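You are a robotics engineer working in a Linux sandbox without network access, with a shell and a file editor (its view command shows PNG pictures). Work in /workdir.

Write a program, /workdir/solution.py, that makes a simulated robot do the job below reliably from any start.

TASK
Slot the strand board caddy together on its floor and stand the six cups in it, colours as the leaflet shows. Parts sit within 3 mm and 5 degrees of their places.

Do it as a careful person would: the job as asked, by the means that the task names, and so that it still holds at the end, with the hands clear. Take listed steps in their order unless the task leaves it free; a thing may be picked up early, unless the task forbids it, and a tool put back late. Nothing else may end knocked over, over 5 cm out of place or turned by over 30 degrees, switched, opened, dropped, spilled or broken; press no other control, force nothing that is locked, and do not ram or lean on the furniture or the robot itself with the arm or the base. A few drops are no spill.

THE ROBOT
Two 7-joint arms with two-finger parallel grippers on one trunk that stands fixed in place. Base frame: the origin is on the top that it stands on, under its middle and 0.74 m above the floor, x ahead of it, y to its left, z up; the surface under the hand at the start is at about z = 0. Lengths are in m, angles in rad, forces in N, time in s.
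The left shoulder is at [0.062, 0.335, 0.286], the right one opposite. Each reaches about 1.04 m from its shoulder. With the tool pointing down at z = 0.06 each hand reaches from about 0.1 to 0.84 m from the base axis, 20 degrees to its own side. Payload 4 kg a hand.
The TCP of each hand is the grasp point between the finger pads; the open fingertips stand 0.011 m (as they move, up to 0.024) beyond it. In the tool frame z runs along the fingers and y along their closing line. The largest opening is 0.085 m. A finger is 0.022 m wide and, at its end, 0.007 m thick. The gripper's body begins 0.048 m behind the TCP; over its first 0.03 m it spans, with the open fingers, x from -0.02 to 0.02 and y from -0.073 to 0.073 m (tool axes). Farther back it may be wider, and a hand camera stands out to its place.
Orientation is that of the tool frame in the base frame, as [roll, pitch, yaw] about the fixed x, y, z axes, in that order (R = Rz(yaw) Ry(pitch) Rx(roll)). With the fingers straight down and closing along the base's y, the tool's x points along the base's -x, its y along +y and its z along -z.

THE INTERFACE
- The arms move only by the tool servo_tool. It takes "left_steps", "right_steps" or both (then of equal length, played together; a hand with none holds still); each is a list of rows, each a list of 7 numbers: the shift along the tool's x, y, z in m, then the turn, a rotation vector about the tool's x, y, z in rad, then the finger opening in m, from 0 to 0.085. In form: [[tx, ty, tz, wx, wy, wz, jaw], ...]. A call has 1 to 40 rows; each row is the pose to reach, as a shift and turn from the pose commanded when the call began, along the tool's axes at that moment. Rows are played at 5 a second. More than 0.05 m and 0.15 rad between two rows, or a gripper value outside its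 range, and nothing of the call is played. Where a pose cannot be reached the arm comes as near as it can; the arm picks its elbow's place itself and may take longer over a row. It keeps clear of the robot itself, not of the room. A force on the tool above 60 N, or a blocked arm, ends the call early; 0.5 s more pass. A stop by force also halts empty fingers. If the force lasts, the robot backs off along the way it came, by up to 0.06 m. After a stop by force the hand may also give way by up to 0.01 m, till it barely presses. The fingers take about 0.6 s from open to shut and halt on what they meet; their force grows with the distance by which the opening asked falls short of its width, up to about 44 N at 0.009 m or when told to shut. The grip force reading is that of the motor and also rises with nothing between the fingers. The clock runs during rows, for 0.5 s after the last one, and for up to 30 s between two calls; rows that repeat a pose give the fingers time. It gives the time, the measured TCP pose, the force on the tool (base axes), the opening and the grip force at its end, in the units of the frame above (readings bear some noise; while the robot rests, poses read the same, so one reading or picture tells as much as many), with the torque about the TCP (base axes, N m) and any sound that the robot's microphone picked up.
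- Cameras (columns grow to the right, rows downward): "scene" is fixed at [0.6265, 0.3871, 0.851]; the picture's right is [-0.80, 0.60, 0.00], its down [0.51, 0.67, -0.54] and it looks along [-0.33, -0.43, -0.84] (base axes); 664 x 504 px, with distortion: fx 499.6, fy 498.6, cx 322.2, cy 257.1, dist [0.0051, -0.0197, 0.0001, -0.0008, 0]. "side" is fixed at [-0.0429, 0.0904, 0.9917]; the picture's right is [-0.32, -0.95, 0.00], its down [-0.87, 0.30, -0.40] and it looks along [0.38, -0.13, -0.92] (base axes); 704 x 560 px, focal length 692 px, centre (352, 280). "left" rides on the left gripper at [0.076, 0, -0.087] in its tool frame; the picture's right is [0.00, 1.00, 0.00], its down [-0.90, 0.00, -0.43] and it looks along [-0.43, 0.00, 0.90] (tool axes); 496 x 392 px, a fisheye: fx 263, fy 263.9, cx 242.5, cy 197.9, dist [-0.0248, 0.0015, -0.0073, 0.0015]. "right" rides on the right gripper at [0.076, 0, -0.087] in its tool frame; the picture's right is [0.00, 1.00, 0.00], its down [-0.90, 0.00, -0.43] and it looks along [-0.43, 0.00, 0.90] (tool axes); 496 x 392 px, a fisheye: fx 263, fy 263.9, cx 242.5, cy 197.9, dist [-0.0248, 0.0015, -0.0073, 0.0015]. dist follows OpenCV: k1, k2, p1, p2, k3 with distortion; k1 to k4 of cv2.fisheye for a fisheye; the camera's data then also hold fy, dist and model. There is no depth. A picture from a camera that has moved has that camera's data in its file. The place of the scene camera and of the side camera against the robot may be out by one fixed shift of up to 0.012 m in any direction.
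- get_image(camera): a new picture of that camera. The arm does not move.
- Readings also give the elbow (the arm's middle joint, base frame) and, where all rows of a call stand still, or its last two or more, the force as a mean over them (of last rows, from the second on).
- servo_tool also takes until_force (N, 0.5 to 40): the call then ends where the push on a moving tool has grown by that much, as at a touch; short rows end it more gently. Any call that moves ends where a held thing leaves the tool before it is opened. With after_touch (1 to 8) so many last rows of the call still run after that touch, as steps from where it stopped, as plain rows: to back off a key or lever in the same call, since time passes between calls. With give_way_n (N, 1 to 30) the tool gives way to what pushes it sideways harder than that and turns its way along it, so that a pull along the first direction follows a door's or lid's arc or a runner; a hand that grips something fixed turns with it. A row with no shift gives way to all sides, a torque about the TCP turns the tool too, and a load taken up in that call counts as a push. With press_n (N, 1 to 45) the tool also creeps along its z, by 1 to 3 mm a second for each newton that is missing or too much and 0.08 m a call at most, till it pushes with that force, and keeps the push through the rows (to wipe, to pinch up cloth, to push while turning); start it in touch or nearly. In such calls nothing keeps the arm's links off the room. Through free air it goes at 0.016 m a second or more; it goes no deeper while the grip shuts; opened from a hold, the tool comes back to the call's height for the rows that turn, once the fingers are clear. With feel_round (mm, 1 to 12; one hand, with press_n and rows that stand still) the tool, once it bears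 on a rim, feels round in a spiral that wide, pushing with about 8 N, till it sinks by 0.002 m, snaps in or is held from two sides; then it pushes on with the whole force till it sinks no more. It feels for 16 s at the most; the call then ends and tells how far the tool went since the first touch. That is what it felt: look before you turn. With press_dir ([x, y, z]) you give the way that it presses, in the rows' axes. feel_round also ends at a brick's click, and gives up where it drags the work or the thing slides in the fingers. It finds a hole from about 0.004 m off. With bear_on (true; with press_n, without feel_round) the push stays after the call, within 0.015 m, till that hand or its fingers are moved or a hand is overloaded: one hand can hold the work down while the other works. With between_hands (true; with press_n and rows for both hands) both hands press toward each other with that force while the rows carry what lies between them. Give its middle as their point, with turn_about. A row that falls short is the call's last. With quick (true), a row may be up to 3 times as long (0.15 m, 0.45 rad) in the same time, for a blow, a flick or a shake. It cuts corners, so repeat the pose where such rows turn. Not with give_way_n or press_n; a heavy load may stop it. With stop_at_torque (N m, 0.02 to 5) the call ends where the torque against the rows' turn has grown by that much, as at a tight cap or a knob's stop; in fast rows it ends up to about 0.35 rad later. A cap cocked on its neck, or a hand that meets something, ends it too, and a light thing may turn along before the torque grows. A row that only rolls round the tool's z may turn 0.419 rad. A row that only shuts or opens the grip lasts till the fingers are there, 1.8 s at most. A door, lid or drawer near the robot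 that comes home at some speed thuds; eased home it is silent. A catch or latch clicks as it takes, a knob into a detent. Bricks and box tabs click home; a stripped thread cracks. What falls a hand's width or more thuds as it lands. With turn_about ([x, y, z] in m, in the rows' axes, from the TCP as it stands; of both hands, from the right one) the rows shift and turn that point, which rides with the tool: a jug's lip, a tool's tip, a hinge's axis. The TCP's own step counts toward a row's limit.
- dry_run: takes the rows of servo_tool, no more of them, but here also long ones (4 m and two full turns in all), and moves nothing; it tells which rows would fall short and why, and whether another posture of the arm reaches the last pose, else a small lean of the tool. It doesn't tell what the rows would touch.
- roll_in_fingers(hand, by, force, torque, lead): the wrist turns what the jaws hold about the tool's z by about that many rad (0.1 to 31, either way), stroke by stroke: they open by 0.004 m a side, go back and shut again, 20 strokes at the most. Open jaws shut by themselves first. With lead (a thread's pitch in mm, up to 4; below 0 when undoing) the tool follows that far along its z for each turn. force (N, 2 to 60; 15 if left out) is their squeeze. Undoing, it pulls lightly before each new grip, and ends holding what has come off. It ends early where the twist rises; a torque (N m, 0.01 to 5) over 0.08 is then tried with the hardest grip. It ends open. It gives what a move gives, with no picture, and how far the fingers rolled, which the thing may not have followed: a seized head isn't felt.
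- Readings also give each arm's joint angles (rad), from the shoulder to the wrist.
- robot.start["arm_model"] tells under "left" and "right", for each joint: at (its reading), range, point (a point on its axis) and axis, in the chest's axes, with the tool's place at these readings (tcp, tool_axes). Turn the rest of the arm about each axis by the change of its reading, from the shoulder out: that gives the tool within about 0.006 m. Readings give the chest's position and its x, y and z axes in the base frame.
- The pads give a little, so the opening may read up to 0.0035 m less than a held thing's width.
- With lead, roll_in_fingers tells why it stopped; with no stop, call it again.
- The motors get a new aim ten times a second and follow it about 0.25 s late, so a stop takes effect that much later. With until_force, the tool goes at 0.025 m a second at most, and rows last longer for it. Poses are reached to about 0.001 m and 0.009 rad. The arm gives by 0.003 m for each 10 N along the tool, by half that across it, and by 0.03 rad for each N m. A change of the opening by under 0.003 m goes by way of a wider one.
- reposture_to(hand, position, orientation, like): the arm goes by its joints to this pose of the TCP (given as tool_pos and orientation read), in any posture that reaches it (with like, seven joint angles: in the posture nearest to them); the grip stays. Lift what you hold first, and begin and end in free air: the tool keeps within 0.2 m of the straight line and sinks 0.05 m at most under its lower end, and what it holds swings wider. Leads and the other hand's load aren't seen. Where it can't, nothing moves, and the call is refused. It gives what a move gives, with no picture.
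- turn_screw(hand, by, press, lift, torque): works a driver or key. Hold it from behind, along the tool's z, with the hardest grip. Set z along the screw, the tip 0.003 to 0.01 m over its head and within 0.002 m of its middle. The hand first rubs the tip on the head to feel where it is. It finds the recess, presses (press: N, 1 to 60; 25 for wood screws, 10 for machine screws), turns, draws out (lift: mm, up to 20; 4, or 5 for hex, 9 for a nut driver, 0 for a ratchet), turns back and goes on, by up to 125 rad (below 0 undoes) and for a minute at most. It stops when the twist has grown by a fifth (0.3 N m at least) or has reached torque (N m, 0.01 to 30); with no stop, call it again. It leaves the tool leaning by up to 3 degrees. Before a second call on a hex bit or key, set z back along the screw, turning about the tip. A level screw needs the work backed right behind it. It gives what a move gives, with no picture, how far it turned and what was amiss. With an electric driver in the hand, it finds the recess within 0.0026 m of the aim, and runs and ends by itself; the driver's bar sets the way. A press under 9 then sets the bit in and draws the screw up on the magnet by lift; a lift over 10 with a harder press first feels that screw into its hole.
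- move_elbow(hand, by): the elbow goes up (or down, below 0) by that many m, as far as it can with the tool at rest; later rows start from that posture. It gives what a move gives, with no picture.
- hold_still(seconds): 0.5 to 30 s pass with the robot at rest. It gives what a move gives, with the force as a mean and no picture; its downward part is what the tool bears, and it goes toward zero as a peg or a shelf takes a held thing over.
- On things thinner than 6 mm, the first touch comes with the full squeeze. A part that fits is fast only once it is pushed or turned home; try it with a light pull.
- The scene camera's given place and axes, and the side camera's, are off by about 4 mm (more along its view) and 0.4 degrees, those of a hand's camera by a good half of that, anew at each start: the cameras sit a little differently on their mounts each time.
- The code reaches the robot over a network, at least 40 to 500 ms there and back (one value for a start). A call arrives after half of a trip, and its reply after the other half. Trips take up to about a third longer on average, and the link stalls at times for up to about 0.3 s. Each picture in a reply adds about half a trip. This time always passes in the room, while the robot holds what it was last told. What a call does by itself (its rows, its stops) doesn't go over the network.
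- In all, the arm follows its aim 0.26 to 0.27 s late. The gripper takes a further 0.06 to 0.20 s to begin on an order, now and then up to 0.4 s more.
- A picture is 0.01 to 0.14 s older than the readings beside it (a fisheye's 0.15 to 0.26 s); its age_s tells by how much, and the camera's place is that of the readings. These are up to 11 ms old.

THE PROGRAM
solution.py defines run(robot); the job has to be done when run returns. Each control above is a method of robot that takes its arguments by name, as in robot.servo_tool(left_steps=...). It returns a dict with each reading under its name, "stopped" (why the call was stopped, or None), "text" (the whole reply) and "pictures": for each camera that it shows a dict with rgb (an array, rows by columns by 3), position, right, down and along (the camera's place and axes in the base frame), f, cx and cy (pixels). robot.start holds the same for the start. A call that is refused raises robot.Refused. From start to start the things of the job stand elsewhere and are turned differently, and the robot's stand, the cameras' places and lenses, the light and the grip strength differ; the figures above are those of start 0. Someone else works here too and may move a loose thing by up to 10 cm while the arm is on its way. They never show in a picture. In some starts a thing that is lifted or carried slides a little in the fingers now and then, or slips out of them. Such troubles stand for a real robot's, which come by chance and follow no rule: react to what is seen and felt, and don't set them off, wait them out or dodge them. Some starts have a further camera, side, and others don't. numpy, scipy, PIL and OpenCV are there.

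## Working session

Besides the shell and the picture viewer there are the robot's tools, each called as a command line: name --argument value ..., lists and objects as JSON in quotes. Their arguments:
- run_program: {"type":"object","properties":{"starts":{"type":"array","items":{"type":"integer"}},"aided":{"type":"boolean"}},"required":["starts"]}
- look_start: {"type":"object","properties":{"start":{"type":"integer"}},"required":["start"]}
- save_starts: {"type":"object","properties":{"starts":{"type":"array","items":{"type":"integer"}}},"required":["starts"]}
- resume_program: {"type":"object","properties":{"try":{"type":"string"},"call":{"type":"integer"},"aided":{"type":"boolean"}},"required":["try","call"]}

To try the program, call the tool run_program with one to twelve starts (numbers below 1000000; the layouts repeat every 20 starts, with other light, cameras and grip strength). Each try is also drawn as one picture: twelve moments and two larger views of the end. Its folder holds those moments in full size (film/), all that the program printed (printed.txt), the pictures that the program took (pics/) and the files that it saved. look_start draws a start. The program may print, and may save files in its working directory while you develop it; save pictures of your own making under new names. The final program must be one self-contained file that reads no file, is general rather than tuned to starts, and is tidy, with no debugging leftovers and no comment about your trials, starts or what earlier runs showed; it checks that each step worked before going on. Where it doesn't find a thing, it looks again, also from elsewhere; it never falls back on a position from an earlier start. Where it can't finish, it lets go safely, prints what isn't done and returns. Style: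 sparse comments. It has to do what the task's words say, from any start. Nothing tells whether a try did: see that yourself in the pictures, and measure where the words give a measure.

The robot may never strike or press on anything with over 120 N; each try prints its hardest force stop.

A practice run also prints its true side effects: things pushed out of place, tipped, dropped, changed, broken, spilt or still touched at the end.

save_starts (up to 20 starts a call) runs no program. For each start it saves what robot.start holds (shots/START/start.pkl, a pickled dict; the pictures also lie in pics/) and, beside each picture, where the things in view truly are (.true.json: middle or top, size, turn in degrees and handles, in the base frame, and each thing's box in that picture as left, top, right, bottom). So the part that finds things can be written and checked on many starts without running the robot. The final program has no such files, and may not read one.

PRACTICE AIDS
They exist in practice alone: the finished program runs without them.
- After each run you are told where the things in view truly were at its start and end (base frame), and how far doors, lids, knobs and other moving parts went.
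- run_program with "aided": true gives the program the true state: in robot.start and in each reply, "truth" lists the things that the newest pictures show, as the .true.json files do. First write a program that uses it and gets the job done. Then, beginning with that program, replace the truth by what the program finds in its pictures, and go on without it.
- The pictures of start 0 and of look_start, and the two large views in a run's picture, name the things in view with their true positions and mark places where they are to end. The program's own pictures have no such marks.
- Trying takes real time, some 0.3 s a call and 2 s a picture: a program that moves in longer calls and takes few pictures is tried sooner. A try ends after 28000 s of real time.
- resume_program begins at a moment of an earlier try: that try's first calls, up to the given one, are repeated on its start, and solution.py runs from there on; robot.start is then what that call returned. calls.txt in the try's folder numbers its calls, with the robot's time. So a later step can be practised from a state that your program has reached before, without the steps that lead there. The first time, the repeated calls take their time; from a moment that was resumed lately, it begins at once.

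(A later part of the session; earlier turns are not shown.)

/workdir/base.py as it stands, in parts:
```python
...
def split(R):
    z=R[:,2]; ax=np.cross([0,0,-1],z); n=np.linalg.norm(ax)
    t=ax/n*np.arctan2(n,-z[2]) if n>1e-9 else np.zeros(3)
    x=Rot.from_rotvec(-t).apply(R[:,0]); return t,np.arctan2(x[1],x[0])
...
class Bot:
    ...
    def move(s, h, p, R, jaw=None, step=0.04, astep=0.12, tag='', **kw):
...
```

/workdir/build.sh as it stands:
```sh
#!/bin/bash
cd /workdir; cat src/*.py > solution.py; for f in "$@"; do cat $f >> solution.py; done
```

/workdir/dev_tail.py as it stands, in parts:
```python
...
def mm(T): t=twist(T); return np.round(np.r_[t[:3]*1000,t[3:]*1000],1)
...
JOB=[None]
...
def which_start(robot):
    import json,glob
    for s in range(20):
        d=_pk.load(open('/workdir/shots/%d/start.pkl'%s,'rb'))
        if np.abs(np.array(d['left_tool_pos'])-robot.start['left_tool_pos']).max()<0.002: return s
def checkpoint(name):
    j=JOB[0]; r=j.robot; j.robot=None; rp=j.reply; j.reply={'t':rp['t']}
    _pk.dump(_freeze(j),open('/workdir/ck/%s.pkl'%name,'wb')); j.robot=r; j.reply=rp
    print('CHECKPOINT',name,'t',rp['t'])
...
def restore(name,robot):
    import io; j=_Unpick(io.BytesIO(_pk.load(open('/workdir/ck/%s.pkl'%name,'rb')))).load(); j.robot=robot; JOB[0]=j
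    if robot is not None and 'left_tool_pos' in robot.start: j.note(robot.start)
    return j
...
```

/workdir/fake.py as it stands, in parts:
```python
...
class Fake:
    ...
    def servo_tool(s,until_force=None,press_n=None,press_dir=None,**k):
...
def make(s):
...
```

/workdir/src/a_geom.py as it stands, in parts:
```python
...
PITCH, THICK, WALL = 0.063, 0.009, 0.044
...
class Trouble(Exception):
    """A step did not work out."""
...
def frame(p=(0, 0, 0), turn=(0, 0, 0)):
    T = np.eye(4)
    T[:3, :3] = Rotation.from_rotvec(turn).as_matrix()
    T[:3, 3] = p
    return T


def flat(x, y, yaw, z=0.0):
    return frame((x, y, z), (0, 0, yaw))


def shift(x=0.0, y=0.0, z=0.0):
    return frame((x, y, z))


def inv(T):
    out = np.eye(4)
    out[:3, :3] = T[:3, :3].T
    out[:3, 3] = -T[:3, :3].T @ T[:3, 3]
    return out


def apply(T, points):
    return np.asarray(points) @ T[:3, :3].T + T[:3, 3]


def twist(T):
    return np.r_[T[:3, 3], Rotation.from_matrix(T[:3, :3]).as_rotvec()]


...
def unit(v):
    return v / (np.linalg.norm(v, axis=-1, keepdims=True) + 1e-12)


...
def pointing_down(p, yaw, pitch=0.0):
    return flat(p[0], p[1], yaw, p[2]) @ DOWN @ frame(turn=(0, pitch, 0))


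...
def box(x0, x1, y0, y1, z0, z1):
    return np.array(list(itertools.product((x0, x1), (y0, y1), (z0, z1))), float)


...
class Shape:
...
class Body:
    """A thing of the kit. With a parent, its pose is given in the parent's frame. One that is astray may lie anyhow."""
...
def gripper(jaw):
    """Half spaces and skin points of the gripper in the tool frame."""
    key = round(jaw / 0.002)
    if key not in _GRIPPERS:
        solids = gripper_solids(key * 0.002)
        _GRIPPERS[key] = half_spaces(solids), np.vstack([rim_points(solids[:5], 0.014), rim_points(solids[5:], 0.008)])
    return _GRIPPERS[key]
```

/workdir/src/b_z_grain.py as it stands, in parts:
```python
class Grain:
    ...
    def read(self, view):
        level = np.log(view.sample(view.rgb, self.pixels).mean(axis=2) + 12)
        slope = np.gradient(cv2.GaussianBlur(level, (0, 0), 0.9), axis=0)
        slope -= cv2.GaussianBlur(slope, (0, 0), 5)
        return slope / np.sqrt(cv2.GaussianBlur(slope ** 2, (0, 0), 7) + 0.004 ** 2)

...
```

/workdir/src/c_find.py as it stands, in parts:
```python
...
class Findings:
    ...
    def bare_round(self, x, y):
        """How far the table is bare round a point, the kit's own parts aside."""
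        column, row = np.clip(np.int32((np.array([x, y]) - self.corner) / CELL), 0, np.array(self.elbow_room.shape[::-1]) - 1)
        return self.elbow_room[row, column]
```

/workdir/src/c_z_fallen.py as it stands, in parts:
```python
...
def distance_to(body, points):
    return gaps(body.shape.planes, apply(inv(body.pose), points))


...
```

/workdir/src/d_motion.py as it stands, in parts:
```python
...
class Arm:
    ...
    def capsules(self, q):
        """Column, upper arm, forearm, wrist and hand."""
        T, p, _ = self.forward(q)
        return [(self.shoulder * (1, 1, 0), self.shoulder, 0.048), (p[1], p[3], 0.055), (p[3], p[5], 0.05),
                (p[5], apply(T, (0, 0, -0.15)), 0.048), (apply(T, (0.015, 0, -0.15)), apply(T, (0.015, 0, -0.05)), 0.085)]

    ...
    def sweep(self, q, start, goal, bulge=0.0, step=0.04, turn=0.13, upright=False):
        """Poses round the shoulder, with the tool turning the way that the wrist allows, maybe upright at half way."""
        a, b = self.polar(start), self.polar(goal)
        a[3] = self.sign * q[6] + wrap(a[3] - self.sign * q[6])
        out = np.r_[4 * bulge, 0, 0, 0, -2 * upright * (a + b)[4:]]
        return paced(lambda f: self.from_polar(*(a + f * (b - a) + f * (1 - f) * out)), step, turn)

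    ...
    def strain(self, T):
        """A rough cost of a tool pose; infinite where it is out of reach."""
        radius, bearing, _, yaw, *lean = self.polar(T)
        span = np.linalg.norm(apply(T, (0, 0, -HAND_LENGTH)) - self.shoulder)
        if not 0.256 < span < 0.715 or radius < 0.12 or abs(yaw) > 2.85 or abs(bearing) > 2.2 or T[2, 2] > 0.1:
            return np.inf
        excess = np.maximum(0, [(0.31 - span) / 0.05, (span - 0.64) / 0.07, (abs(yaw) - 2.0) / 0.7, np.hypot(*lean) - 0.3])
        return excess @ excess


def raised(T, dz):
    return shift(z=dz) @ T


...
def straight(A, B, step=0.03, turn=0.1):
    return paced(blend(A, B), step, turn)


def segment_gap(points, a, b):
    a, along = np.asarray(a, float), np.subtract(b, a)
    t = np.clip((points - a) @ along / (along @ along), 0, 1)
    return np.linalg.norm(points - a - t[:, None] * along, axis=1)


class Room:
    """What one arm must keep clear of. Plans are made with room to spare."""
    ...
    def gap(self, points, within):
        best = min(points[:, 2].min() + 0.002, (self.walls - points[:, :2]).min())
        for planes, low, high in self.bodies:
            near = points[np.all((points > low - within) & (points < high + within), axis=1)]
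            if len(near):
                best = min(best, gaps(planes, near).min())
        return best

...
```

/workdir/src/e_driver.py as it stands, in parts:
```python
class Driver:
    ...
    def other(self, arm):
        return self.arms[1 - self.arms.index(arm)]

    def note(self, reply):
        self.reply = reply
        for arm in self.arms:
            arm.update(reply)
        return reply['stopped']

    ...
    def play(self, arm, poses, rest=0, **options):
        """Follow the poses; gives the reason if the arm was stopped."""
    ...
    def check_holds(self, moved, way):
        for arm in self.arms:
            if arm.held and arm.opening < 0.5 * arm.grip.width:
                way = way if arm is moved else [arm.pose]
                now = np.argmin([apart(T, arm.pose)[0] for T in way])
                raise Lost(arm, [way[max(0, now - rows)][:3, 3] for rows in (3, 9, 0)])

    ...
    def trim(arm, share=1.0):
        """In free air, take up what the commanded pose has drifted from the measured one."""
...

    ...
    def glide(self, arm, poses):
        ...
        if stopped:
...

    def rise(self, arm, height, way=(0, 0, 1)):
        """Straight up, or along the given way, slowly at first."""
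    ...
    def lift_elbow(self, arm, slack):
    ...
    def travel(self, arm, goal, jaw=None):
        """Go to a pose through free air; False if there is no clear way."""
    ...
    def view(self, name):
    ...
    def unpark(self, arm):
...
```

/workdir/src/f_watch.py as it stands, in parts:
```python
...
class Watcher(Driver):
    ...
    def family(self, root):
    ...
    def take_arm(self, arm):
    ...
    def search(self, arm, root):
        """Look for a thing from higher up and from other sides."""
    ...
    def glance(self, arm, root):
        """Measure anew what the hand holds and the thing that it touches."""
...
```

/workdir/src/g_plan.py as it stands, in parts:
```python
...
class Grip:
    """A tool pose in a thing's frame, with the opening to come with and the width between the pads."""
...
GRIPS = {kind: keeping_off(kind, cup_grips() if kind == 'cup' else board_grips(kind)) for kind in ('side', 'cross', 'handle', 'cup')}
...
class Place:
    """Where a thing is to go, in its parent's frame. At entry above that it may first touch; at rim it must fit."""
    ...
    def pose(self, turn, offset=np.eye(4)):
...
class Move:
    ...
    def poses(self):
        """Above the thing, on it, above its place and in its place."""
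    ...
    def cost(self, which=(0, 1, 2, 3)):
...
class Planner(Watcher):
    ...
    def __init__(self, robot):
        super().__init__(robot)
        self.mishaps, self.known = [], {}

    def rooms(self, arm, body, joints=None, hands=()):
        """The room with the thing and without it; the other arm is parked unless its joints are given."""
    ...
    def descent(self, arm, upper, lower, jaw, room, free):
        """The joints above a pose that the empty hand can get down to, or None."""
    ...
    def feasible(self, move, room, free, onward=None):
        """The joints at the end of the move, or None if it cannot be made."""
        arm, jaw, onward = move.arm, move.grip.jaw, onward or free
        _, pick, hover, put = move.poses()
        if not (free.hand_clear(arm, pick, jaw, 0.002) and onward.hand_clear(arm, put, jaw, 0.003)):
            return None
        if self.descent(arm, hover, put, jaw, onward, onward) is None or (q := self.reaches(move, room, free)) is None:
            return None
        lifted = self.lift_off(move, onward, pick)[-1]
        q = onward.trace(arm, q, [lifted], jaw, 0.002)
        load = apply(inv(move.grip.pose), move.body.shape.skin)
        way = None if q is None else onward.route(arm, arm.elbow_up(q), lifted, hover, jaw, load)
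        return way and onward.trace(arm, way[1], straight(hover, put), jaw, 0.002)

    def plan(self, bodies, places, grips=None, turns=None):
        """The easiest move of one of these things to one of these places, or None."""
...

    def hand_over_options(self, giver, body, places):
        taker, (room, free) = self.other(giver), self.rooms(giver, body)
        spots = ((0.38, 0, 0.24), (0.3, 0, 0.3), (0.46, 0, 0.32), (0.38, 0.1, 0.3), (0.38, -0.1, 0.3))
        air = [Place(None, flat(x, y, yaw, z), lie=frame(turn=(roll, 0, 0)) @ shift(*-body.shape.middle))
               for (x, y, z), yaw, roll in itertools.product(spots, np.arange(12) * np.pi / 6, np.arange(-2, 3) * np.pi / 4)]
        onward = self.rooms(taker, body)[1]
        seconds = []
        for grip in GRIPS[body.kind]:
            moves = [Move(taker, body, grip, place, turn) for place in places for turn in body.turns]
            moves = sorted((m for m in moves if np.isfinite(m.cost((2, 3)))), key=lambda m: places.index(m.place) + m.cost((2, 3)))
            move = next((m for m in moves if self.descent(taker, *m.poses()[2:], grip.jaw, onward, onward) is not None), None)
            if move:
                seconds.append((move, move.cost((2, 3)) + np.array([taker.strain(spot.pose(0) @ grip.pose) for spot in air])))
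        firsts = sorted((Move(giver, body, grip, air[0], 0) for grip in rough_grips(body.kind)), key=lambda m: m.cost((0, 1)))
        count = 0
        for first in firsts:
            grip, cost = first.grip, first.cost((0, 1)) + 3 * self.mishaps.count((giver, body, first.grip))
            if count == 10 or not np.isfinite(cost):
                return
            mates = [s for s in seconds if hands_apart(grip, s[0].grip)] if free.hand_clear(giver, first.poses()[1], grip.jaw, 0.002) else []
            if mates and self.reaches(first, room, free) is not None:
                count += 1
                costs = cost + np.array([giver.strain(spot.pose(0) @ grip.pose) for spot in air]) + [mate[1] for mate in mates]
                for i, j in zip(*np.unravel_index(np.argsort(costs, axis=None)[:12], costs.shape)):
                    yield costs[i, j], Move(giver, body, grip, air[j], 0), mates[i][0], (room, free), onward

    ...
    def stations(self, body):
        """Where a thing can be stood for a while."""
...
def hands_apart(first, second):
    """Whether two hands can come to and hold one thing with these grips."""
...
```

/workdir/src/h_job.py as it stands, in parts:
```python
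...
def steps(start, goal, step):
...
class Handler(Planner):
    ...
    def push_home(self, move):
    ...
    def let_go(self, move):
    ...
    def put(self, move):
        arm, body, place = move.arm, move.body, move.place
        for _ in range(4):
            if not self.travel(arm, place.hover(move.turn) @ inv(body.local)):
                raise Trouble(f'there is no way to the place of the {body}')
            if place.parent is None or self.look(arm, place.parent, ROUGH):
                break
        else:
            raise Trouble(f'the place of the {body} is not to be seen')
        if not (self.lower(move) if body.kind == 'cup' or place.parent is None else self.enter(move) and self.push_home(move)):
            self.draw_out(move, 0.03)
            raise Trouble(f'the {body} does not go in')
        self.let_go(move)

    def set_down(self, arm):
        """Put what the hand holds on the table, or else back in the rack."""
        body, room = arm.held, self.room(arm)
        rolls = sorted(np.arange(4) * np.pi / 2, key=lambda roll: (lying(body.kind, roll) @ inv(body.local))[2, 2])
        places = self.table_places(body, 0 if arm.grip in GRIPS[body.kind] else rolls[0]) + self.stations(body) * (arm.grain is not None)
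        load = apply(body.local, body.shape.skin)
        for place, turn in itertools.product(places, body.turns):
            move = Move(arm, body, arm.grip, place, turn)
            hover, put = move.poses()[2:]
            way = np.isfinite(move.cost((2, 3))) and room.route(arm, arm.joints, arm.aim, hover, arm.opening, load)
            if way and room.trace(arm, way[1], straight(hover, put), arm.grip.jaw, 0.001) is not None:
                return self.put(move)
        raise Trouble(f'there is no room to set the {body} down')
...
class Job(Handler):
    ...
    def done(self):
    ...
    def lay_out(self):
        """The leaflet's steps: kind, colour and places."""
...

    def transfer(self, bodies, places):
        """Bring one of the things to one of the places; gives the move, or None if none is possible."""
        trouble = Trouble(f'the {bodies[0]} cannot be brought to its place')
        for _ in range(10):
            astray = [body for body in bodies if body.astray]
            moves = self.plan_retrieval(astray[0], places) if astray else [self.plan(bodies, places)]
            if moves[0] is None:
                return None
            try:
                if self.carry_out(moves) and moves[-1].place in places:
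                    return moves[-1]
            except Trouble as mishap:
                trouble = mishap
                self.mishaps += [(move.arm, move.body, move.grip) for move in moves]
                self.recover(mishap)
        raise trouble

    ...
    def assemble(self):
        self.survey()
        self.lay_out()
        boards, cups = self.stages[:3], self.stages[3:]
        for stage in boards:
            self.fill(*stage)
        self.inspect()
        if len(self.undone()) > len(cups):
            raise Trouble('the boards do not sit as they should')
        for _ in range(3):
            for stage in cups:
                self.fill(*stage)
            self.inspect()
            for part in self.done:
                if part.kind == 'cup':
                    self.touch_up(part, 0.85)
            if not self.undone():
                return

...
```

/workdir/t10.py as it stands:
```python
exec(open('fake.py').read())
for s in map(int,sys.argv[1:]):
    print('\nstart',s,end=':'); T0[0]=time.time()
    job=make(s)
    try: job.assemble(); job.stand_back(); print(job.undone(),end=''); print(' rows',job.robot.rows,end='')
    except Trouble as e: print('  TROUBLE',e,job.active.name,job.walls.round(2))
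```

```bash
cd /workdir && cat > t39.py <<'E'
exec(open('fake.py').read())
job=make(int(sys.argv[1]))
try: job.assemble()
except Trouble as e: print(e)
checkpoint('f')
E
OMP_NUM_THREADS=1 python3 t39.py 12 | tail -2; cat > t40.py <<'E'
exec(open('fake.py').read().split('class Fit:')[0])
def LOG(*a): pass
job=restore('f',None)
for kind,colour,(place,) in job.stages[3:]:
  if place in job.done.values(): continue
  print(colour,mm(place.pose(0))[:2])
  body=[b for b in job.things if b.colour==colour and b not in job.done][0]
  for arm in job.arms:
    room,free=job.rooms(arm,body); job.known={}; seen=set()
    for g in GRIPS['cup']:
      for turn in body.turns:
        m=Move(arm,body,g,place,turn); c=m.cost((2,3)); hover,put=m.poses()[2:]
        key=tuple(put.round(3).ravel())
        if not np.isfinite(c) or key in seen: continue
        seen.add(key)
        pts=apply(put,gripper(g.jaw)[1]); gap=free.gap(pts,0.02)
        if gap<0.001: continue
        ph=apply(hover,gripper(g.jaw)[1]); both=np.vstack([pts,ph])
        gs=[segment_gap(both,a,b).min()-r for a,b,r in free.capsules[:5]]
        if min(gs)>0.003: print('  ',arm.name,'w%.0f'%(g.width*1000),'lean %.2f'%np.arccos(-put[2,2]),'cost %.1f'%c,'gap %.1f'%(gap*1000),np.round(np.array(gs)[[0,3,4]]*1000),job.descent(arm,hover,put,g.jaw,free,free) is not None)
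E
OMP_NUM_THREADS=1 python3 t40.py | head -60
```

```text
^^ Lsi(1797895509) Lsi/0.2(1) Lcr(1) Lcr(1) Lcr/0.2(1) Lha(1) Lcr(1) Lha(1) Rye(10)^^ Lye(3) Lyep/0.2(2) Rblp/0.2(7) Rrep(3)no arm can bring the red cup to its placeTraceback (most recent call last):
  File "/workdir/t39.py", line 5, in <module>
    checkpoint('f')
    ~~~~~~~~~~^^^^^
  File "<string>", line 2220, in checkpoint
  File "<string>", line 2229, in _freeze
_pickle.PicklingError: Can't pickle <class '__main__.Findings'>: it's not the same object as __main__.Findings
Traceback (most recent call last):
  File "/workdir/t40.py", line 3, in <module>
    job=restore('f',None)
  File "<string>", line 2231, in restore
FileNotFoundError: [Errno 2] No such file or directory: '/workdir/ck/f.pkl'
```

```bash
cd /workdir && sed -i "s/^checkpoint('f')/Findings=_F; job.reply['t']=0; checkpoint('f')/" t39.py && OMP_NUM_THREADS=1 python3 t39.py 12 | tail -1; OMP_NUM_THREADS=1 python3 t40.py | head -60
```

```text
CHECKPOINT f t 0
red [  92.9 -178.3]
   left w3 lean 0.04 cost 0.7 gap 2.5 [141.   9.  21.] False
   left w3 lean 0.04 cost 0.7 gap 2.5 [144.   9.  30.] False
   left w3 lean 0.04 cost 0.7 gap 3.5 [110.   6.   6.] False
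   left w3 lean 0.20 cost 1.1 gap 3.5 [135.   8.  24.] False
   left w3 lean 0.20 cost 1.1 gap 3.5 [135.   8.  30.] False
   left w3 lean 0.45 cost 2.7 gap 3.5 [125.   8.  21.] False
   left w3 lean 0.45 cost 2.7 gap 3.5 [125.   8.  30.] False
   left w3 lean 0.70 cost 5.8 gap 3.5 [119.  10.  22.] False
   left w3 lean 0.70 cost 5.8 gap 3.5 [119.  10.  39.] False
   left w3 lean 0.45 cost 3.7 gap 3.5 [126.   8.  21.] False
   left w3 lean 0.45 cost 3.7 gap 3.5 [126.   8.  29.] False
   left w3 lean 0.70 cost 6.8 gap 3.5 [119.  10.  21.] False
   left w3 lean 0.70 cost 6.8 gap 3.5 [119.  10.  35.] False
blue [  95.1 -115.3]
   left w3 lean 0.04 cost 0.7 gap 2.5 [ 60. 131. 144.] True
   left w3 lean 0.04 cost 0.7 gap 2.5 [ 32. 131. 144.] True
   left w3 lean 0.04 cost 0.7 gap 3.5 [60. 74. 78.] True
   left w3 lean 0.20 cost 1.1 gap 3.5 [ 49. 131. 144.] True
   left w3 lean 0.20 cost 1.1 gap 3.5 [ 48.  94. 102.] True
   left w3 lean 0.20 cost 1.1 gap 3.5 [ 14. 131. 144.] True
   left w3 lean 0.45 cost 2.7 gap 3.5 [ 27. 131. 143.] False
   left w3 lean 0.45 cost 2.7 gap 3.5 [ 34. 123. 127.] True
   left w3 lean 0.45 cost 2.7 gap 3.5 [  8. 131. 143.] False
   left w3 lean 0.70 cost 5.8 gap 3.5 [ 18. 131. 145.] False
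   left w3 lean 0.70 cost 5.8 gap 3.5 [  9. 131. 145.] False
   left w3 lean 0.04 cost 1.7 gap 2.5 [ 60. 131. 143.] True
   left w3 lean 0.04 cost 1.7 gap 2.5 [ 32. 131. 143.] True
   left w3 lean 0.20 cost 2.1 gap 3.5 [ 48. 131. 143.] True
   left w3 lean 0.20 cost 2.1 gap 1.0 [ 59. 133. 143.] False
   left w3 lean 0.20 cost 2.1 gap 3.5 [ 48.  94. 101.] True
   left w3 lean 0.20 cost 2.1 gap 1.0 [ 77. 133. 143.] False
   left w3 lean 0.20 cost 2.1 gap 3.5 [ 14. 131. 143.] True
   right w3 lean 0.04 cost 0.9 gap 2.5 [ 60. 300. 305.] True
   right w3 lean 0.04 cost 0.9 gap 2.5 [ 32. 300. 305.] True
   right w3 lean 0.20 cost 1.3 gap 3.5 [ 49. 300. 305.] True
   right w3 lean 0.20 cost 1.1 gap 3.5 [ 30. 264. 262.] True
   right w3 lean 0.20 cost 1.3 gap 3.5 [ 14. 300. 305.] True
   right w3 lean 0.45 cost 2.9 gap 3.5 [ 27. 300. 304.] False
   right w3 lean 0.45 cost 2.9 gap 3.5 [  8. 300. 304.] False
   right w3 lean 0.70 cost 5.8 gap 3.5 [ 18. 300. 305.] False
   right w3 lean 0.70 cost 5.8 gap 3.5 [  9. 300. 305.] False
   right w3 lean 0.04 cost 1.9 gap 2.5 [ 60. 300. 303.] True
   right w3 lean 0.04 cost 1.9 gap 2.5 [ 32. 300. 303.] True
   right w3 lean 0.20 cost 2.3 gap 3.5 [ 48. 299. 303.] True
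   right w3 lean 0.20 cost 2.2 gap 1.0 [ 59. 302. 305.] False
   right w3 lean 0.20 cost 2.2 gap 1.0 [ 77. 302. 305.] False
   right w3 lean 0.20 cost 2.1 gap 3.5 [ 30. 264. 262.] True
   right w3 lean 0.20 cost 2.3 gap 3.5 [ 14. 299. 303.] True
```

```bash
cd /workdir && cat > x7.py <<'E'

def run(robot):
    import re
    job=Job(robot); JOB[0]=job; L,R=job.arms
    job.things+=[Body('x',np.eye(4),shape=Shape([box(0.15,0.6,-0.6,0.6,0,0.13)])),Body('leaflet',flat(0.47,-0.11,-np.pi/2))]
    for arm in job.arms:
        job.glide(arm, straight(arm.aim, raised(arm.aim, max(0.0, 0.38 - arm.aim[2, 3]))))
        if arm.joints[1] < 0:
            job.glide(arm, arm.sweep(arm.joints, arm.aim, arm.tucked)); job.lift_elbow(arm, 0.015)
    job.travel(R,R.ready); job.travel(L,L.ready); job.take_arm(L)
    col=np.array([0.06,-0.33]); u=unit(np.array([0.25,0.97]))
    def rows(arm,poses): return [[*map(float,twist(inv(arm.aim)@T)),float(arm.jaw)] for T in poses]
    for jaw,rel in ((0.014,0),(0.014,0.8),(0.014,1.57),(0.014,2.4),(0.014,-0.8),(0.014,-1.57),(0.066,1.57),(0.085,1.57)):
        yaw=np.arctan2(-u[1],-u[0])+rel
        P=[pointing_down((*(col+u*d),0.17),yaw) for d in np.arange(0.19,0.08,-0.003)]
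        if not job.travel(L,P[0],jaw): print('no way',rel); continue
        r=robot.dry_run(left_steps=rows(L,P)); m=re.search(r'rows? (\d+)',r['text'])
        k=int(m.group(1))-1 if m else None
        gap=lambda T:1000*(min(segment_gap(apply(T,gripper(jaw)[1]),a,b).min()-rr for a,b,rr in R.capsules(R.joints)[:2]))
        print('jaw',jaw,'rel',rel,'dry: d %.0f gap %.1f'%(190-3*k,gap(P[k])) if m else '',r['text'][:150] if rel==0 else '')
        Q=[T for T in P if gap(T)>0]
        s=job.play(L,Q,rest=3)
        print('   real: d %.1f gap %.1f'%(1000*np.linalg.norm(L.pose[:2,3]-col),gap(L.pose)),np.round(L.force,1),(s or '')[:90])
        job.play(L,straight(L.aim,P[0]),rest=2)
    # hand-over poses
    job.travel(L,L.ready); job.unpark(R)
    for kind,g1 in (('side',frame((-0.063,0,0.0165),(np.pi/2,0,0))@pointing_down((0,0,0),0,0)),('cross',frame((0.047,0,0.022),(np.pi/2,0,0))@pointing_down((0,0,0),0,0))):
        w=0.055 if kind=='side' else 0.044
        first=Grip(g1,0.009,w+0.011,w,0); second=GRIPS[kind][0]; body=Body(kind,np.eye(4))
        air = [flat(0.3, 0, yaw, 0.32)@frame(turn=(roll, 0, 0)) @ shift(*-body.shape.middle) for yaw in np.arange(12) * np.pi / 6 for roll in np.arange(-2, 3) * np.pi / 4]
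        T=min(air,key=lambda T:L.strain(T@first.pose)+R.strain(T@second.pose))
        print(kind,hands_apart(first,second),job.travel(L,T@first.pose,w),job.travel(R,T@second.pose@shift(z=-0.075),second.jaw))
        P=steps(R.aim,T@second.pose,0.004)
        print('  ',robot.dry_run(right_steps=rows(R,P))['text'][:200])
        s=job.play(R,P,rest=3,until_force=7); print('  ',s,mm(inv(T@second.pose)@R.pose),mm(inv(T@first.pose)@L.pose))
        LOG('keep',job.view('scene'),'ho'); LOG('keep',job.view('right'),'ho')
        job.rise(R,0.08,-R.aim[:3,2]); job.travel(R,R.ready)
E
./build.sh dev_tail.py x7.py
```

```text
(no output)
```

run_program --starts '[12]'

```text
start 12: the program crashed; ended at 165 s after 63 calls; force stops 0; side effects: none; picture: runs/017_start12/film.png
truly, at the start (base frame, m): caddy floor middle [0.157, -0.149, 0.006], turned 178.0 degrees; caddy side middle [0.148, 0.085, 0.034], turned -75.0 degrees; caddy side middle [0.252, 0.113, 0.034], turned -75.0 degrees; cross board middle [0.183, 0.094, 0.028], turned -75.0 degrees; cross board middle [0.218, 0.104, 0.028], turned -75.0 degrees; cross board middle [0.287, 0.122, 0.028], turned -75.0 degrees; cross board middle [0.322, 0.132, 0.028], turned -75.0 degrees; handle board middle [0.357, 0.141, 0.066], turned -75.0 degrees; red parts cup middle [0.39, -0.15, 0.031], turned 149.0 degrees; red parts cup middle [0.411, -0.38, 0.031], turned -27.0 degrees; yellow parts cup middle [0.165, -0.344, 0.031], turned -99.0 degrees; yellow parts cup middle [0.38, -0.55, 0.031], turned 0.0 degrees; blue parts cup middle [0.174, -0.447, 0.031], turned 150.0 degrees; blue parts cup middle [0.275, -0.361, 0.031], turned -95.0 degrees; caddy leaflet middle [0.568, -0.115,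 0.133], turned -92.0 degrees; spacer sleeve middle [0.285, -0.565, 0.011], turned -90.0 degrees
truly, at the end (base frame, m): caddy floor middle [0.157, -0.149, 0.006], turned 178.0 degrees; caddy side middle [0.148, 0.085, 0.034], turned -75.0 degrees; caddy side middle [0.252, 0.113, 0.034], turned -75.0 degrees; cross board middle [0.183, 0.094, 0.028], turned -75.0 degrees; cross board middle [0.218, 0.104, 0.028], turned -75.0 degrees; cross board middle [0.287, 0.122, 0.028], turned -75.0 degrees; cross board middle [0.322, 0.132, 0.028], turned -75.0 degrees; handle board middle [0.357, 0.141, 0.066], turned -75.0 degrees; red parts cup middle [0.39, -0.15, 0.031], turned 149.0 degrees; red parts cup middle [0.411, -0.38, 0.031], turned -27.0 degrees; yellow parts cup middle [0.165, -0.344, 0.031], turned -99.0 degrees; yellow parts cup middle [0.38, -0.55, 0.031], turned 0.0 degrees; blue parts cup middle [0.174, -0.447, 0.031], turned 150.0 degrees; blue parts cup middle [0.275, -0.361, 0.031], turned -95.0 degrees; slotted board holder middle [0.252, 0.113, 0.011], turned -75.0 degrees; caddy leaflet middle [0.568, -0.115, 0.133], turned -92.0 degrees
jaw 0.014 rel 0 dry: d 157 gap 13.5 left hand would fall short: row 12, 13, 14, 15, 16, 17, 18, 19, 20, 21, 22, 23, 24, 25, 26, 27, 28, 29, 30, 31, 32, 33, 34, 35, 36, 37 (row 12: the ar
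   real: d 162.7 gap 19.6 [ 0.  -0.3  0.1] 
jaw 0.014 rel 0.8 dry: d 139 gap 4.0 
   real: d 143.0 gap 7.0 [ 0.1 -0.5  0.4] 
jaw 0.014 rel 1.57 dry: d 121 gap 8.7 
   real: d 125.1 gap 12.9 [ 1.  -0.4  0.3] 
jaw 0.014 rel 2.4 dry: d 109 gap 4.4 
   real: d 112.3 gap 7.3 [-0.1  0.  -0.3] 
jaw 0.014 rel -0.8 dry: d 136 gap -1.3 
   real: d 141.7 gap 4.9 [0.2 0.5 0. ] 
jaw 0.014 rel -1.57 dry: d 121 gap 8.7 
   real: d 125.5 gap 13.3 [ 0.  -0.2 -0.6] 
jaw 0.066 rel 1.57 dry: d 127 gap 12.5 
   real: d 131.1 gap 16.3 [-0.2 -0.3 -0.7] 
jaw 0.085 rel 1.57 dry: d 127 gap 7.1 
   real: d 132.4 gap 12.3 [-0.5  0.   0.1] 
side True True False
Traceback (most recent call last):
  File "solution.py", line 2308, in run
    print('  ',robot.dry_run(right_steps=rows(R,P))['text'][:200])
               ~~~~~~~~~~~~~^^^^^^^^^^^^^^^^^^^^^^^
Refused: the rows must be a list of 1 to 40 entries
```

```bash
cd /workdir && python3 - <<'E'
s=open('src/d_motion.py').read()
s=s.replace("""        excess = np.maximum(0, [(0.31 - span) / 0.05, (span - 0.64) / 0.07, (abs(yaw) - 2.0) / 0.7, np.hypot(*lean) - 0.3])
""","""        other_column = np.linalg.norm(apply(T, gripper(0.04)[1][::4])[:, :2] - self.shoulder[:2] * (1, -1), axis=1).min()
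        excess = np.maximum(0, [(0.31 - span) / 0.05, (span - 0.64) / 0.07, (abs(yaw) - 2.0) / 0.7, np.hypot(*lean) - 0.3,
                                (0.076 - other_column) / 0.007])
""")
open('src/d_motion.py','w').write(s)
s=open('src/g_plan.py').read()
s=s.replace("""        self.mishaps, self.known = [], {}
""","""        self.mishaps, self.known, self.floor_shift = [], {}, None
""")
s=s.replace("""    def hand_over_options(self""","""    def way_in(self, arm, body, grips, places, room):
        \"\"\"The easiest move with one of these grips whose end the arm can get to, or None.\"\"\"
        moves = [Move(arm, body, grip, place, turn) for grip in grips for place in places for turn in body.turns]
        costs = [places.index(move.place) + move.cost((2, 3)) for move in moves]
        moves = [moves[i] for i in np.argsort(costs) if np.isfinite(costs[i])]
        return next((m for m in moves if self.descent(arm, *m.poses()[2:], m.grip.jaw, room, room) is not None), None)

    def hand_over_options(self""")
i=s.index("        seconds = []\n"); j=s.index("        firsts = sorted(")
s=s[:i]+"""        seconds = [(move, move.cost((2, 3)) + np.array([taker.strain(spot.pose(0) @ grip.pose) for spot in air]))
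                   for grip in GRIPS[body.kind] if (move := self.way_in(taker, body, [grip], places, onward))]
"""+s[j:]
open('src/g_plan.py','w').write(s)
s=open('src/h_job.py').read()
s=s.replace("""            raise Trouble(f'the {body} does not go in')
        self.let_go(move)
""","""            raise Trouble(f'the {body} does not go in')
        if place.parent is self.floor and self.floor_shift is not None:
            self.slide_floor(move)
        self.let_go(move)

    def slide_floor(self, move):
        \"\"\"Draw the floor along by the board that stands in it.\"\"\"
        arm, start, way, self.floor_shift = move.arm, move.arm.pose, self.floor_shift, None
        self.trim(arm)
        self.play(arm, steps(arm.aim, raised(way @ arm.aim, 0.002), 0.003), rest=2, until_force=10)
        self.floor.local = shift(*(arm.pose - start)[:2, 3]) @ self.floor.local
        LOG('say', 'NOTE slid', mm(inv(start) @ arm.pose), np.round(arm.force, 1))
        self.glance(arm, self.floor)
        self.push_home(move)
""")
s=s.replace("""    def transfer(self, bodies, places):""","""    def cells_in_reach(self, way):
        \"\"\"Whether, with the floor shifted so, a hand could bring a cup into each cell with room to spare.\"\"\"
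        floor = Body('floor', way @ self.floor.pose)
        parts = [Body(kind, place.local, floor) for kind, _, places in self.stages for place in places]
        scene = [b for b in self.things if b.kind in ('foot', 'rack', 'leaflet')] + [floor]
        for i, cup in list(enumerate(parts))[-6:]:
            place = Place(floor, cup.local, WALL, aside=0.005 * np.sign(cup.local[1, 3]))
            for arm in self.arms:
                links = [(a, b, radius + 0.007) for a, b, radius in self.other(arm).capsules(self.other(arm).park_joints)]
                if self.way_in(arm, cup, GRIPS['cup'], [place], Room(scene + parts[:i], links, self.walls, True)):
                    break
            else:
                return False
        return True

    def make_room(self):
        \"\"\"If the floor lies too near the robot, choose a small shift for it over bare table.\"\"\"
        if self.cells_in_reach(np.eye(4)):
            return
        room, outline = Room([b for b in self.things if b is not self.floor], [], self.walls), apply(self.floor.pose, self.floor.shape.skin)
        for angle in (0, 0.6, -0.6, 1.2, -1.2, 1.8, -1.8, np.pi):
            way = shift(0.038 * np.cos(angle), 0.038 * np.sin(angle))
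            points = apply(way, outline) + (0, 0, 0.012)
            if room.gap(points, 0.02) > 0.01 and min(self.found.bare_round(*p[:2]) for p in points) > 0.01 and self.cells_in_reach(way):
                self.floor_shift = way
                return

    def transfer(self, bodies, places):""")
s=s.replace("        self.lay_out()\n","        self.lay_out()\n        self.make_room()\n")
open('src/h_job.py','w').write(s)
s=open('t10.py').read()
open('t10.py','w').write(s)
E
(OMP_NUM_THREADS=1 timeout 575 python3 t10.py 0 1 2 3 4 5 6 7 8 9 > /tmp/b.txt 2>&1 &  OMP_NUM_THREADS=1 timeout 575 python3 t10.py 12 10 11 13 14 15 16 17 18 19 > /tmp/c.txt 2>&1; wait; cat /tmp/b.txt /tmp/c.txt | sed -E 's/([^i])\([0-9]*\)/\1/g; s/\^//g' | cut -c1-330)
```

```text
start 0: Lsi(6) Lsi(1) Lcr Lcr Lcr Lha Lcr Lha Rye Ryep Rblp Lrep Lrep Rblp[] rows 2971
start 1: Lsi(6) Rsi(1) Rcr Rcr Rcr Rha/0.2 Rcr/0.2 Rha Rye Ryep/0.2 Rblp Rrep Rrep Lblp[] rows 2859
start 2: Lsi/0.2 Lsi/0.4 Lcr Lcr/0.2 Rcr Rha Rcr Rha Rye Ryep Rblp Lrep Rrep/0.2 Lblp[] rows 3034
start 3: Lsi(10) Rsi(1) Rcr Rcr Rcr Rha Rcr Rha Rye Rye Rblp Rrep Rrep/0.5 Rblp[] rows 2878
start 4: Lsi(6) Lsi(1) Lcr Lcr Lcr Lha Lcr Lha Lye Lyep/0.5 Rblp Rrep Rrep Rbl Lblp[] rows 3055
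start 5: Lsi/0.2 Rsi/0.2 Rcr/0.2 Rcr/0.2 Rcr/0.2 Rha/0.2 Rcr/0.2 Rha/0.2 Rye Rye Rblp Rrep Rrep Lblp[] rows 2865
start 6: Lsi/0.2 Rsi/0.4 Rcr Rcr/0.2 Lcr Lha/0.2 Lcr Lha/0.4 Lyep/0.2 Lye Lye/0.4 Lblp Lrep/0.2 Rrep Rblp[] rows 3120
start 7: Lsi(5) Lsi(1) Lcr Lcr Lcr Lha Lcr Lha Rye Rye Rblp Lrep/0.5 Lrep/0.5 Rblp/0.5[] rows 2888
start 8: Lsi(8) Rsi(1) Rcr Rcr/0.2 Lcr Lha/0.2 Lcr Lha/0.2 Lye Lye Lblp Rrep Rrep Rblp[] rows 2962
start 9: Rsi/0.2 Rsi/0.2 Rcr Rcr Rcr/0.2 Rha/0.4 Lcr Rha/0.2 Rye Rye Rblp Rrep Lrep Lblp[] rows 2988
start 12: Lsi(10) [ NOTE slid [-38.    1.3  -2.    0.    0.    0. ] [ 0.1 -0.4  0.1] ] Lsi/0.2 Lcr Lcr Lcr/0.2 Lha Lcr Lha Rye Lye Lyep/0.2 Rblp/0.2 Rrep  TROUBLE no arm can bring the red cup to its place right [0.68 0.48]

start 10: Lsi(6) Rsi(1) Rcr Rcr Rcr Rha Rcr Rha Rye Rye Rblp Rrep Lrep Lblp/0.2[] rows 2916
start 11: Rsi(7) Rsi(1) Rcr Rcr Rcr/0.2 Rha/0.2 Rcr/0.2 Rha Rye Rye Rblp Rrep Rrep Rblp/0.2[] rows 2811
start 13: Lsi(6) Lsi/0.2 Lcr Lcr Lcr/0.2 Lha Lcr Lha Rye Rye Rblp Rrep Rrep/0.5 Rblp[] rows 2815
start 14: Lsi(7) Lsi(1) Lcr Lcr Lcr Lha Lcr Lha Lye Lye Lblp Lrep Rrep Rblp[] rows 2979
start 15: Lsi(5) Rsi(1) Rcr Rcr Rcr Rha Rcr Rha Rye Rye Rblp Rrep Rrep Lblp[] rows 2951
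start 16: Lsi/0.2 Rsi(1) Rcr Rcr Rcr Rha Rcr Rha Rye Rye Rblp Rrep Lrep Lblp[] rows 2903
start 17: Lsi(6) Lsi/0.4 Lcr Lcr Lcr/0.2 Lha/0.2 Lcr Lha/0.2 Lye Lye Rblp Rrep Lrep Rblp[] rows 3056
start 18: Lsi(14) Rsi(2) Rcr Rcr Rcr Rha Rcr Rha Rye Rye Rblp Lrep Rrep/0.5 Rblp/0.7[] rows 2923
start 19: Lsi/0.2 Rsi/0.2 Rcr Rcr Rcr/0.2 Rha Rcr/0.2 Rha Rye Rye Rblp Rrep Lrep Lblp[] rows 2902
```

```bash
cd /workdir && OMP_NUM_THREADS=1 python3 t39.py 12 | tail -1; OMP_NUM_THREADS=1 python3 t40.py | head -24; cat > t41.py <<'E'
exec(open('fake.py').read().split('class Fit:')[0])
def LOG(*a): pass
job=restore('f',None)
print(mm(job.floor.pose))
place=[p for k,c,(p,) in job.stages[3:] if c=='red' and p not in job.done.values()][0]
body=[b for b in job.things if b.colour=='red' and b not in job.done][0]; print(mm(body.pose))
for st in job.stations(body):
    was=body.local; body.local=st.pose(0); a=job.plan([body],[place]); body.local=was
    print(mm(st.local)[:2],a and a.arm.name,(b:=job.plan([body],[st])) and b.arm.name)
E
OMP_NUM_THREADS=1 python3 t41.py
```

```text
CHECKPOINT f t 0
red [ 130.9 -178.3]
   left w3 lean 0.04 cost 0.9 gap 2.5 [153.  25.  23.] True
   left w3 lean 0.04 cost 0.7 gap 2.5 [165.  26.  35.] True
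   left w3 lean 0.04 cost 6.3 gap 3.5 [130.   9.   7.] False
   left w3 lean 0.20 cost 1.8 gap 3.5 [154.  17.  32.] False
   left w3 lean 0.20 cost 3.8 gap 3.5 [140.  17.  23.] False
   left w3 lean 0.45 cost 5.2 gap 3.5 [141.  11.  24.] False
   left w3 lean 0.45 cost 8.7 gap 3.5 [133.  11.  32.] False
   left w3 lean 0.70 cost 8.8 gap 3.5 [131.  10.  23.] False
   left w3 lean 0.70 cost 11.8 gap 3.5 [131.  10.  32.] False
   left w3 lean 0.45 cost 6.3 gap 3.5 [142.  11.  24.] False
   left w3 lean 0.45 cost 9.8 gap 3.5 [133.  11.  31.] False
   left w3 lean 0.70 cost 9.9 gap 3.5 [131.  10.  23.] False
   left w3 lean 0.70 cost 13.0 gap 3.5 [131.  10.  32.] False
blue [ 133.1 -115.3]
   left w3 lean 0.04 cost 0.7 gap 2.5 [ 88. 138. 150.] True
   left w3 lean 0.04 cost 0.7 gap 2.5 [ 62. 138. 150.] True
   left w3 lean 0.04 cost 0.7 gap 3.5 [86. 77. 80.] True
   left w3 lean 0.20 cost 1.1 gap 3.5 [ 72. 134. 148.] True
   left w3 lean 0.20 cost 1.1 gap 3.5 [ 71.  97. 105.] True
   left w3 lean 0.20 cost 1.1 gap 3.5 [ 34. 134. 148.] True
   left w3 lean 0.45 cost 2.7 gap 3.5 [ 51. 132. 148.] True
   left w3 lean 0.45 cost 2.7 gap 3.5 [ 56. 125. 130.] True
   left w3 lean 0.45 cost 2.7 gap 3.5 [ 13. 132. 148.] True
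[ 195.  -149.    12.     0.     0.  3106.7]
[ 411.  -380.     0.     0.     0.  -471.2]
[390. -60.] None right
[ 390. -120.] None right
[ 390. -180.] None right
[450. 180.] None right
[ 390. -240.] None right
[510. 180.] None right
[ 240. -330.] None right
[450. 240.] None right
[ 360. -300.] None right
[ 300. -330.] None right
```

```bash
cd /workdir && sed -i 's/onward.hand_clear(arm, put, jaw, 0.003)/onward.hand_clear(arm, put, jaw, 0.002)/' src/g_plan.py && cat > t42.py <<'E'
exec(open('fake.py').read().split('class Fit:')[0])
def LOG(*a): pass
job=restore('f',None)
place=[p for k,c,(p,) in job.stages[3:] if c=='red' and p not in job.done.values()][0]
body=[b for b in job.things if b.colour=='red' and b not in job.done][0]
arm=job.arms[0]; m=job.way_in(arm,body,GRIPS['cup'],[place],job.rooms(arm,body)[1])
put=m.poses()[3]; P=gripper(m.grip.jaw)[1]
for b in job.family(job.floor):
    d=distance_to(b,apply(put,P))
    if d.min()<0.008: print(b,round(d.min()*1000,1),P[d.argmin()]*1000,m.grip.drop)
E
OMP_NUM_THREADS=1 python3 t42.py; OMP_NUM_THREADS=1 python3 t10.py 12 | cut -c1-300
```

```text
side board 3.5 [-11.    14.    24.15] 0.007
handle board 2.5 [ 19.5        -52.65714286 -48.25      ] 0.007

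start 12:^^ Lsi(9) [ NOTE slid [-38.    1.3  -2.    0.    0.    0. ] [ 0.1 -0.4  0.1] ] Lsi/0.2(1) Lcr(2) Lcr(1) Lcr/0.2(1) Lha(1) Lcr(1) Lha(1) Rye(13) Lye(3) Lyep/0.2(2) Rblp/0.2(7) Rrep(4) Rre(6) Lrep(3) Rblp/0.5(2)[] rows 3288
```

```bash
cd /workdir && cat > x6.py <<'E'

def install_drops(job,rng):
    """dev only: open the jaws somewhere on the way"""
    job.drop=False
    glide=Job.glide
    def dropping(self,arm,poses):
        poses=list(poses)
        if not (self.drop and arm.held and len(poses)>3): return glide(self,arm,poses)
        self.drop=False
        k=int(rng.integers(0,len(poses)))
        if arm.held.kind=='cup' and rng.random()<0.75:
            poses=poses[:k+1]; glide(self,arm,poses)
            for lean in rng.permutation([0.8,-0.8]):
                goal=raised(arm.aim,0.03)@frame(turn=(0,lean,0))
                if self.travel(arm,goal): break
            poses=[arm.aim]; k=1
        poses+=poses[-1:]*7
        part=poses[:k+6]
        for a in range(0,len(part),40):
            rows=[[*map(float,twist(inv(arm.aim)@T)),float(min(0.085,arm.grip.width+0.01) if k-1<=a+i<=k+2 else 0)] for i,T in enumerate(part[a:a+40])]
            st=self.note(self.robot.servo_tool(**{arm.name+'_steps':rows})); arm.aim=arm.pose if st else part[a:a+40][-1]
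            if st: break
        LOG('say','NOTE dropped',str(arm.held),k,len(poses)-7,mm(poses[k])[:3],'now',mm(arm.pose)[:3],(st or '')[:50])
        self.note(self.robot.servo_tool(**{arm.name+'_steps':[[0.0]*7]*4}))
        self.check_holds(arm,part)
    Job.glide=dropping

_run=run
def run(robot):
    n=which_start(robot); seed=int(abs(robot.start['left_force'][0])*10+robot.start['pictures']['scene']['rgb'].sum())%100000
    rng=np.random.default_rng(seed)
    stages={int(rng.integers(0,8)),*map(int,rng.choice([1,2,3,4,5,6],2,replace=False)+100)}; count={'b':0,'c':100}; seen=set()
    put=Job.put
    def counted(self,move):
        if not hasattr(self,'drop'): install_drops(self,rng)
        key='c' if move.body.kind=='cup' else 'b'
        if (move.body,move.body.kind=='handle' and move.place.parent is self.floor) not in seen:
            seen.add((move.body,move.body.kind=='handle' and move.place.parent is self.floor))
            self.drop=count[key]+(key=='c') in stages; count[key]+=1
        put(self,move)
    Job.put=counted
    _run(robot)
E
./build.sh dev_tail.py x6.py; cp -r src bak/src_018
```

```text
(no output)
```

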